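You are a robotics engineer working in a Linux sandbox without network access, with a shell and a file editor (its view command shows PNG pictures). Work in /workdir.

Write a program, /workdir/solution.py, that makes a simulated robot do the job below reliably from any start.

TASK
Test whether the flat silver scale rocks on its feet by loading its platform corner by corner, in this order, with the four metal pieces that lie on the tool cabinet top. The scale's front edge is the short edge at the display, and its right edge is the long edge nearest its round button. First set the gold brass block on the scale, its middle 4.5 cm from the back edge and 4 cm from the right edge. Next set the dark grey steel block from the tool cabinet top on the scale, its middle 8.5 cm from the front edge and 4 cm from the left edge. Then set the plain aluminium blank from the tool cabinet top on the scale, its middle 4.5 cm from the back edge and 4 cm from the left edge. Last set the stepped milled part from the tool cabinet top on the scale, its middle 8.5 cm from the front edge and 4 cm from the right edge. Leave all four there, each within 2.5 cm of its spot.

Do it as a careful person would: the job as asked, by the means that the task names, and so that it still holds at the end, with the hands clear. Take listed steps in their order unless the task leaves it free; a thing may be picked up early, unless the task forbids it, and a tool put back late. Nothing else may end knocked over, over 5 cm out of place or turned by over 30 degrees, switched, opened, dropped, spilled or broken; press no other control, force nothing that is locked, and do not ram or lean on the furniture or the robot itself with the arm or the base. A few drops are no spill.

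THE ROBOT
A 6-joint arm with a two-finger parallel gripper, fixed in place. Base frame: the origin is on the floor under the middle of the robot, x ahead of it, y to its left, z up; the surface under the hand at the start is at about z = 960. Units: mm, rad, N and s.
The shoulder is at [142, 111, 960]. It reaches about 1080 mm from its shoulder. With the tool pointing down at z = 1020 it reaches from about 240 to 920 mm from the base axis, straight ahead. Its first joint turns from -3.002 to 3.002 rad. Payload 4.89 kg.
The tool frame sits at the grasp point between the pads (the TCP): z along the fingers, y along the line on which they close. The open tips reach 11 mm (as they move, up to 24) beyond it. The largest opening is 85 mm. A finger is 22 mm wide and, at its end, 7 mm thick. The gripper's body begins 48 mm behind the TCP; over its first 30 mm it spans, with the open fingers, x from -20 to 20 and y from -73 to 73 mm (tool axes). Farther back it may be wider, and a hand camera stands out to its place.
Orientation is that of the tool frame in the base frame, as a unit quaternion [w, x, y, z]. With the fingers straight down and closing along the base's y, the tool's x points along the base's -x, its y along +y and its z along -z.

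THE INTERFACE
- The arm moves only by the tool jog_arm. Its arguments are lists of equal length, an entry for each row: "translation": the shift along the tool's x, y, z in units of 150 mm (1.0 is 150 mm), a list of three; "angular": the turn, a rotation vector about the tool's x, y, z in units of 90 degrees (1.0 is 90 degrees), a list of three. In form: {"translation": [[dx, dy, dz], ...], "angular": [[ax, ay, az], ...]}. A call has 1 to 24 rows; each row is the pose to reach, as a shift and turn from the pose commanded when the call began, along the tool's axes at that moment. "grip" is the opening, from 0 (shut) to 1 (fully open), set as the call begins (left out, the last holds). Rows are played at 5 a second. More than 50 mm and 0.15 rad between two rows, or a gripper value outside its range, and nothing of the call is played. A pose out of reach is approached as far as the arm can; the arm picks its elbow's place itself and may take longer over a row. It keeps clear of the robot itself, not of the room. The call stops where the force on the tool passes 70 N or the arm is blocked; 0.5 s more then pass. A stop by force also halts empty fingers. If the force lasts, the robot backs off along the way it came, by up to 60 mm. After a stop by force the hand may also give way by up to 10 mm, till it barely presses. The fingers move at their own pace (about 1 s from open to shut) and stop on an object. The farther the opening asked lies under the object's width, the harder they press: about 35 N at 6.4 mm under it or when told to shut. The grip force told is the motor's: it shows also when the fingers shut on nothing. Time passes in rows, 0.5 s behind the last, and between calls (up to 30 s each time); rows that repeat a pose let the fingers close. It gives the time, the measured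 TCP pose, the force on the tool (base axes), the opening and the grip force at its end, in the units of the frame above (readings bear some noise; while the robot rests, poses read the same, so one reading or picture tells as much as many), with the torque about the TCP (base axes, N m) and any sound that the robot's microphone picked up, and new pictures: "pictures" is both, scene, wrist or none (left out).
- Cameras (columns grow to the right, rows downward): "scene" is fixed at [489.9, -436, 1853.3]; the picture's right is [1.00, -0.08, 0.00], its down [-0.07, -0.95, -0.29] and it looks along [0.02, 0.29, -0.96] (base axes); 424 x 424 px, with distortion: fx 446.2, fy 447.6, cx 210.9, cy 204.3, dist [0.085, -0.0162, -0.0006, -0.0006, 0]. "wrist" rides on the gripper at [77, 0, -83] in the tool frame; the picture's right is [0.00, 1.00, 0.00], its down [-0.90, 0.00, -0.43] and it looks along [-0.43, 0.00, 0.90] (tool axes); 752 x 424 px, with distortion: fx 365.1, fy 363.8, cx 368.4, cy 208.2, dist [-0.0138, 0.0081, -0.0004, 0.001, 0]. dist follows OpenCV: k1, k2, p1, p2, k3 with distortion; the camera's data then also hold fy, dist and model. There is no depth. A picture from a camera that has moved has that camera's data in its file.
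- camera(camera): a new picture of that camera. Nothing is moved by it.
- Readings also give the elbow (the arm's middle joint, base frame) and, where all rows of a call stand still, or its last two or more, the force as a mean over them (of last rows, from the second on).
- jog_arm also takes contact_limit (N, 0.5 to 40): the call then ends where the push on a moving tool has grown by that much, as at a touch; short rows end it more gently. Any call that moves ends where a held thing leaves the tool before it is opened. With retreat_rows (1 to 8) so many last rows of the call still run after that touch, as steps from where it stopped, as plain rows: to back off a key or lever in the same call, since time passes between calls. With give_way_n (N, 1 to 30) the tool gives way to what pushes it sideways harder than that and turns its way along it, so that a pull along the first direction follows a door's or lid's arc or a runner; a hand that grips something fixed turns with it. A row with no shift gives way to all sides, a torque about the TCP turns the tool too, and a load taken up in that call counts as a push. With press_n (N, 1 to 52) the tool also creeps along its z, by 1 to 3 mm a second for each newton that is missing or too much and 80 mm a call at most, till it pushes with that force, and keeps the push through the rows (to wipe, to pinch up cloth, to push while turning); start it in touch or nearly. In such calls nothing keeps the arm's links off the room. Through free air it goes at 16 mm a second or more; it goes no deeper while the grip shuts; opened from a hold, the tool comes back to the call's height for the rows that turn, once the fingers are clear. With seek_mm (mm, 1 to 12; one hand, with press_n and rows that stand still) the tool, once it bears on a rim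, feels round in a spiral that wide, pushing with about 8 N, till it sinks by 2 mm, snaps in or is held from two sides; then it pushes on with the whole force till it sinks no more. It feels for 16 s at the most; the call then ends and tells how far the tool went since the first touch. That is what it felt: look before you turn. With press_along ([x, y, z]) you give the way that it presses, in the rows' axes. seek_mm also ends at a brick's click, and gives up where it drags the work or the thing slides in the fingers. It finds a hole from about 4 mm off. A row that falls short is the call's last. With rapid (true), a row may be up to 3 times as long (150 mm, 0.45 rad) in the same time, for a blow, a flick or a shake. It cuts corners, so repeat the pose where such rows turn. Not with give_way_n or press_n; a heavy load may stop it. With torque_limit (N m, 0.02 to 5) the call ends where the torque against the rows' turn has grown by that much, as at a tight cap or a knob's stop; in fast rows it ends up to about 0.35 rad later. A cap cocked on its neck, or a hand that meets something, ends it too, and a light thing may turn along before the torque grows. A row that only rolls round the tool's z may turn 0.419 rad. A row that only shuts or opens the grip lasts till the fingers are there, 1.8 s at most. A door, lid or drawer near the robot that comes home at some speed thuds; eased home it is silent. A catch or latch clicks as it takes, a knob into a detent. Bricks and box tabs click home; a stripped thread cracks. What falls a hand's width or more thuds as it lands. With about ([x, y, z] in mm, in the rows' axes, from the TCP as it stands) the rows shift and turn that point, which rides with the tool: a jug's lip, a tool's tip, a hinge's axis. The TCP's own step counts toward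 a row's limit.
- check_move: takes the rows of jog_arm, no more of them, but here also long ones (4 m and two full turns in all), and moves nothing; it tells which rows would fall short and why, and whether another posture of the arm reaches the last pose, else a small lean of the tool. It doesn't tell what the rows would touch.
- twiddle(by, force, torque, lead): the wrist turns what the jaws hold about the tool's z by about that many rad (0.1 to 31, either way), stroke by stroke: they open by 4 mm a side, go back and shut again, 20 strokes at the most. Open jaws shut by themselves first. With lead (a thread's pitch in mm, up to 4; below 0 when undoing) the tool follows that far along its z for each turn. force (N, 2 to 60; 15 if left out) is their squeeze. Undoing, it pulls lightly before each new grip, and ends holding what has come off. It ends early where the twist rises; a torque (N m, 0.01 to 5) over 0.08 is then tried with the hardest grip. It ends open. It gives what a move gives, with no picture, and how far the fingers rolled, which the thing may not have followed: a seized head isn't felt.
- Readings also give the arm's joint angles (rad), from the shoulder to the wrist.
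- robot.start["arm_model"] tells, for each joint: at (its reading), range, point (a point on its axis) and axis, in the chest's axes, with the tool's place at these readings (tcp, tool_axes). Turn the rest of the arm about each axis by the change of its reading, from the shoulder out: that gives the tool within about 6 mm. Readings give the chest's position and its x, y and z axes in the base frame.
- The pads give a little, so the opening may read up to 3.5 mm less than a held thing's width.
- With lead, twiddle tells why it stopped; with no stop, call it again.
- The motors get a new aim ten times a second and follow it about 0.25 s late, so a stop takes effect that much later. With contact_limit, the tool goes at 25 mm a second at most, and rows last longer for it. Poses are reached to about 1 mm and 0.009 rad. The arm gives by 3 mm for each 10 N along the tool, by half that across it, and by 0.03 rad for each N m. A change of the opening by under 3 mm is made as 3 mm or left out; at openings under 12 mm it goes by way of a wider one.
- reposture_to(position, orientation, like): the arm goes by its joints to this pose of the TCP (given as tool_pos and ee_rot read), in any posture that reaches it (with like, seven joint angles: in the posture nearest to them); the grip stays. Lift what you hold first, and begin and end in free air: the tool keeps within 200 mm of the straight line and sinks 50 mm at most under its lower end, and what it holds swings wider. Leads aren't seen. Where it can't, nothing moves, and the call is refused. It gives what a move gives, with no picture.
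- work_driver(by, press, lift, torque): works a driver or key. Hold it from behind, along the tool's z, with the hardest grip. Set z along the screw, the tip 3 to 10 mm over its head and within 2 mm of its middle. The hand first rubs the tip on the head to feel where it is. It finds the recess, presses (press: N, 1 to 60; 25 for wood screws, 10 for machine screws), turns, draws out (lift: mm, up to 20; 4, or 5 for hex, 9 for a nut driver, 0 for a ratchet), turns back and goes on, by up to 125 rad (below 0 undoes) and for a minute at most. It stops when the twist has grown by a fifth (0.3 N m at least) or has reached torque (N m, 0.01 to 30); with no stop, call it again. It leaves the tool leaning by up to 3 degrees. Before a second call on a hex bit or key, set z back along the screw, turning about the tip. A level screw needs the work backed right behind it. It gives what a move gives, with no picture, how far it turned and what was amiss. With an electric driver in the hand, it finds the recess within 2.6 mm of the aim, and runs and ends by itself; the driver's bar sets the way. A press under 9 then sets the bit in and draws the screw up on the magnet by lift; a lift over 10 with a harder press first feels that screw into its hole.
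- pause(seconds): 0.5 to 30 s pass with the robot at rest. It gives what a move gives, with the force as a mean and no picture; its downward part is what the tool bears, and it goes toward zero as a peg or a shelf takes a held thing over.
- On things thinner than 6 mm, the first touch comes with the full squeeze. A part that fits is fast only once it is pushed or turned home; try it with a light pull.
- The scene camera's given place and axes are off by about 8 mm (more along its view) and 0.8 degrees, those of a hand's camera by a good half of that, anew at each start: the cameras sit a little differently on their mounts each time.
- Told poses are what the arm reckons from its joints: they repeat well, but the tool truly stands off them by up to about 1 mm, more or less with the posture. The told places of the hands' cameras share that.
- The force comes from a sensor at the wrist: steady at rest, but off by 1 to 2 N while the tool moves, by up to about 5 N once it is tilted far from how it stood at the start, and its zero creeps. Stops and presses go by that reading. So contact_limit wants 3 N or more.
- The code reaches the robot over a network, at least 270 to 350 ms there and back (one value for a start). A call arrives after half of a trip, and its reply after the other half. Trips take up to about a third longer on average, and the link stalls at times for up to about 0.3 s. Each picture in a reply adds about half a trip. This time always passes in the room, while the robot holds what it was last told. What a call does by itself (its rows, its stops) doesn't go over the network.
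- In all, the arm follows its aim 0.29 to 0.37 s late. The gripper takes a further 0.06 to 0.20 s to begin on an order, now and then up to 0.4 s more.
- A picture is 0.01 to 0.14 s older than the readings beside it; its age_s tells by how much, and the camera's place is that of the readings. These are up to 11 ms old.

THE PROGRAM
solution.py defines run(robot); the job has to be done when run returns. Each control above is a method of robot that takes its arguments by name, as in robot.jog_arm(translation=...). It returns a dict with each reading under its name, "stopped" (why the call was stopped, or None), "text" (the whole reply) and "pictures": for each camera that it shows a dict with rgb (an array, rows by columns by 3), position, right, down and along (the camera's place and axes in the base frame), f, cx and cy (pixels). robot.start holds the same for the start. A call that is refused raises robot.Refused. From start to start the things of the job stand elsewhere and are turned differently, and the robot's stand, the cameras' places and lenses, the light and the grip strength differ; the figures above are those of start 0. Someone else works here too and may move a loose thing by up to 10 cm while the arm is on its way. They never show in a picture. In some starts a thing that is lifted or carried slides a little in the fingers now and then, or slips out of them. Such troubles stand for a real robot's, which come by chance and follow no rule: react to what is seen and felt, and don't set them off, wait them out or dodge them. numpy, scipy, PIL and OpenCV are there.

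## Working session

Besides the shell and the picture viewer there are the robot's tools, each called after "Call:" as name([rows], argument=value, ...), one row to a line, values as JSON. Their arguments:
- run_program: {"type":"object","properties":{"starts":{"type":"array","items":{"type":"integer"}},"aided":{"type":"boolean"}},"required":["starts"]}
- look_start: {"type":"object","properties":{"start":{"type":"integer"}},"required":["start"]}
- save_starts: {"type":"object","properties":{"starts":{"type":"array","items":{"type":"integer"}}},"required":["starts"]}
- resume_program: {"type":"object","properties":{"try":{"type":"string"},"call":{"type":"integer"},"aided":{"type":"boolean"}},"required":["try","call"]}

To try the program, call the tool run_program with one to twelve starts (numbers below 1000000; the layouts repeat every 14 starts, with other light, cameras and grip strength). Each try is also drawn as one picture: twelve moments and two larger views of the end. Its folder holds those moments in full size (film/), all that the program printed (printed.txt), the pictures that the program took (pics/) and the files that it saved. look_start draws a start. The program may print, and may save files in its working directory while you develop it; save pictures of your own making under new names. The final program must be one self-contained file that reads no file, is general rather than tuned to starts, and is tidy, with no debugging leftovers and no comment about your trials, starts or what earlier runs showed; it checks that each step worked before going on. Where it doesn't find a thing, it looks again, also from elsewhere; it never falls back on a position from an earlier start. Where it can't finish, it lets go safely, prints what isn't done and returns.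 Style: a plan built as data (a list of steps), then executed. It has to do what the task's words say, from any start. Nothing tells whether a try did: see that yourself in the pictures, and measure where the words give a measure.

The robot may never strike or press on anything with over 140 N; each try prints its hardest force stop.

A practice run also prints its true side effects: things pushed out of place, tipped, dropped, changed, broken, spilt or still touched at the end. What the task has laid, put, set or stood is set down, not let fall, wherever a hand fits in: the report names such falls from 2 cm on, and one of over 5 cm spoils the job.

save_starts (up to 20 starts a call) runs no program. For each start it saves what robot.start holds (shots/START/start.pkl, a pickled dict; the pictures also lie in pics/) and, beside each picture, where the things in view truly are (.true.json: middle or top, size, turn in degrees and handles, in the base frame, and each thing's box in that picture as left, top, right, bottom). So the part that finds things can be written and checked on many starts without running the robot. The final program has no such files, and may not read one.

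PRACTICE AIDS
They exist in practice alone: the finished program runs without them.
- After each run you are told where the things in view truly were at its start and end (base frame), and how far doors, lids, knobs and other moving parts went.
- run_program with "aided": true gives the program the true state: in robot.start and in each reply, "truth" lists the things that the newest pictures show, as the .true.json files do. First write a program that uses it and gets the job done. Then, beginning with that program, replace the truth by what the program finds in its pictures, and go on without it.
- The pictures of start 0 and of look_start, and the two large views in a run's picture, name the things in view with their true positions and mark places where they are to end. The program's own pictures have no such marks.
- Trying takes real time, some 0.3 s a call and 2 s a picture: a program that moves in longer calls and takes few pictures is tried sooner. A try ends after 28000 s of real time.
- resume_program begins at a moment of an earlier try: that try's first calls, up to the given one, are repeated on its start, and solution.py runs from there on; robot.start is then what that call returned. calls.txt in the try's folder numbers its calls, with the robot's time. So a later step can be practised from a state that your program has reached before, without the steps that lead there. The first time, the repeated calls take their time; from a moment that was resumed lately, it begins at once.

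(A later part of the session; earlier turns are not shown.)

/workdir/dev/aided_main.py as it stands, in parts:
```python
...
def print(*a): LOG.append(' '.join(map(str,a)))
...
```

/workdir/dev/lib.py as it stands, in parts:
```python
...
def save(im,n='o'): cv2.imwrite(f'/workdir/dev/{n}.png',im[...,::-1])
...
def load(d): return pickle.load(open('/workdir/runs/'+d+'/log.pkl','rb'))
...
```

View /workdir/dev/final_slips.png

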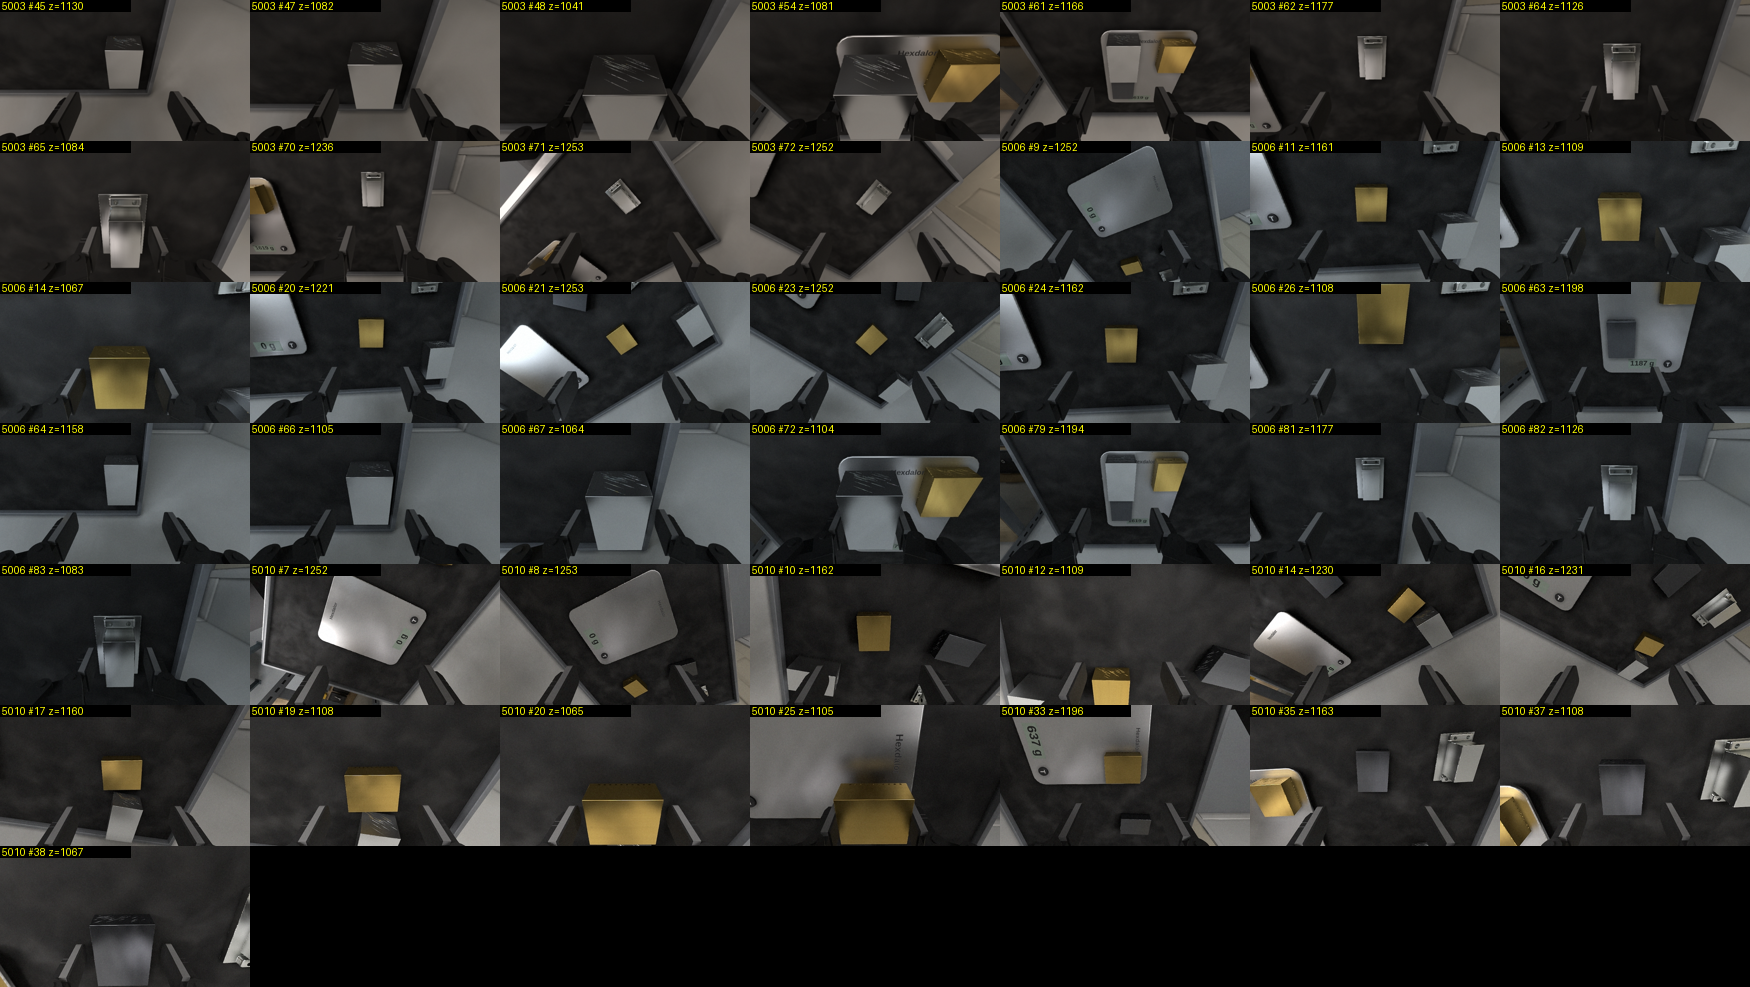

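```bash
cd /workdir; cat > /tmp/seq.py <<'E'
import glob, os, json
from PIL import Image, ImageDraw
tiles=[]
for n in range(5000,5012):
    zs=[]
    for f in sorted(glob.glob(f'runs/019_start{n}/pics/*_wrist.png')):
        j=json.load(open(f[:-4]+'.json')); z=j['position'][2]; zs.append(round(z))
        if n in (5003,5005,5006,5007,5010) and z<1090:
            im=Image.open(f).convert('RGB').resize((250,141))
            d=ImageDraw.Draw(im); d.rectangle([0,0,130,11],fill='black'); d.text((2,0),f"{n} #{os.path.basename(f)[:3]} z={z:.0f}",fill='yellow')
            tiles.append(im)
    print(n,zs)
C=7;R=(len(tiles)+C-1)//C
sh=Image.new('RGB',(250*C,141*R))
for i,t in enumerate(tiles): sh.paste(t,(250*(i%C),141*(i//C)))
sh.save('dev/final_grasps.png')
E
python3 /tmp/seq.py
```

```text
5000 [1303, 1309, 1308, 1308, 1309, 1253, 1252, 1162, 1108, 1067, 1107, 1198, 1162, 1109, 1067, 1106, 1198, 1155, 1101, 1060, 1100, 1190, 1177, 1126, 1083, 1123, 1214, 1262, 1262, 1290]
5001 [1295, 1309, 1309, 1308, 1310, 1253, 1252, 1162, 1109, 1067, 1108, 1198, 1162, 1109, 1067, 1108, 1199, 1118, 1070, 1032, 1071, 1153, 1178, 1125, 1084, 1123, 1214, 1261, 1262, 1290]
5002 [1278, 1308, 1309, 1309, 1309, 1253, 1252, 1162, 1109, 1067, 1107, 1198, 1162, 1108, 1068, 1107, 1198, 1174, 1123, 1081, 1120, 1212, 1181, 1125, 1083, 1122, 1214, 1262, 1263, 1290]
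5003 [1261, 1308, 1308, 1282, 1308, 1252, 1252, 1161, 1109, 1066, 1107, 1197, 1162, 1108, 1067, 1107, 1198, 1130, 1082, 1041, 1081, 1166, 1177, 1126, 1084, 1236, 1253, 1252, 1178, 1125, 1083, 1124, 1238, 1253, 1252, 1178, 1125, 1083, 1123, 1214, 1261, 1262, 1291]
5004 [1299, 1309, 1310, 1308, 1308, 1253, 1253, 1162, 1109, 1067, 1108, 1198, 1162, 1108, 1067, 1108, 1199, 1161, 1109, 1068, 1107, 1199, 1178, 1125, 1084, 1124, 1214, 1261, 1261, 1291]
5005 [1366, 1309, 1309, 1310, 1308, 1251, 1252, 1162, 1110, 1067, 1109, 1199, 1161, 1109, 1067, 1106, 1198, 1120, 1070, 1198, 1162, 1168, 1116, 1072, 1112, 1204, 1177, 1126, 1083, 1124, 1214, 1261, 1262, 1289]
5006 [1314, 1309, 1308, 1309, 1309, 1251, 1252, 1161, 1109, 1067, 1221, 1253, 1252, 1162, 1108, 1252, 1252, 1162, 1109, 1067, 1106, 1202, 1162, 1109, 1067, 1108, 1198, 1158, 1105, 1064, 1104, 1194, 1177, 1126, 1083, 1123, 1237, 1253, 1252, 1179, 1125, 1082, 1123, 1238, 1253, 1252, 1178, 1125, 1084, 1123, 1215, 1263, 1262, 1289]
5007 [1347, 1308, 1309, 1309, 1310, 1252, 1252, 1162, 1109, 1230, 1229, 1116, 1067, 1030, 1066, 1150, 1162, 1109, 1068, 1107, 1199, 1176, 1123, 1080, 1120, 1212, 1178, 1126, 1084, 1123, 1215, 1262, 1262, 1290]
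5008 [1316, 1308, 1310, 1309, 1308, 1251, 1253, 1162, 1109, 1067, 1106, 1198, 1162, 1109, 1067, 1109, 1198, 1102, 1153, 1163, 1110, 1066, 1107, 1198, 1179, 1125, 1083, 1122, 1214, 1262, 1261, 1290]
5009 [1329, 1309, 1307, 1308, 1309, 1252, 1252, 1164, 1110, 1068, 1106, 1199, 1162, 1109, 1068, 1107, 1198, 1117, 1070, 1031, 1072, 1152, 1179, 1125, 1083, 1122, 1214, 1261, 1262, 1290]
5010 [1298, 1308, 1310, 1309, 1309, 1252, 1253, 1162, 1109, 1230, 1231, 1160, 1108, 1065, 1105, 1196, 1163, 1108, 1067, 1107, 1222, 1253, 1253, 1162, 1109, 1067, 1107, 1198, 1118, 1069, 1030, 1072, 1152, 1177, 1126, 1083, 1123, 1218, 1262, 1262, 1290]
5011 [1300, 1309, 1307, 1308, 1310, 1252, 1252, 1162, 1109, 1067, 1106, 1199, 1161, 1109, 1067, 1106, 1214, 1163, 1110, 1067, 1107, 1197, 1178, 1125, 1084, 1122, 1215, 1261, 1262, 1289]
```

View /workdir/dev/final_grasps.png

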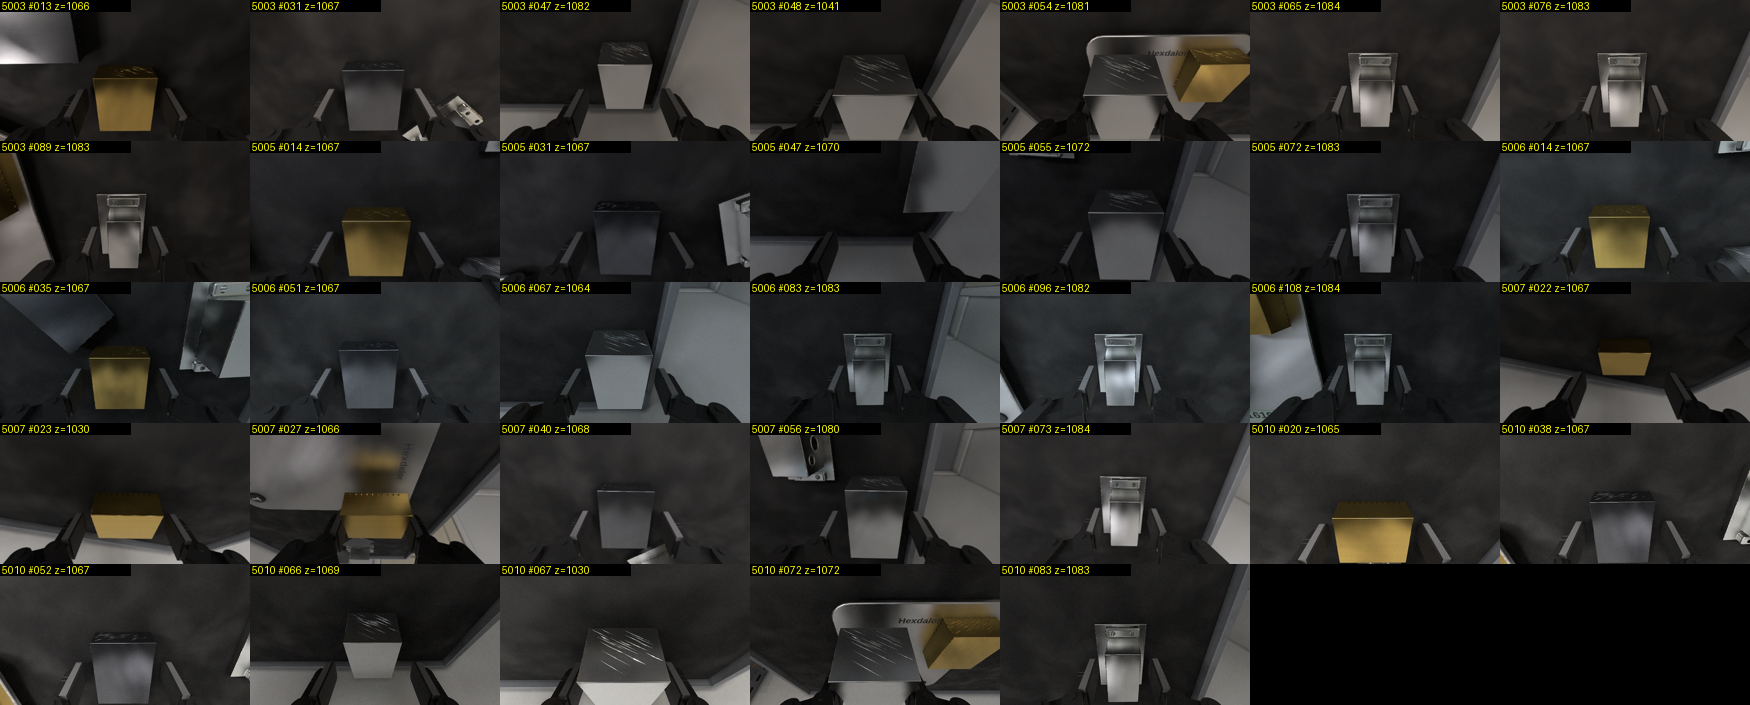

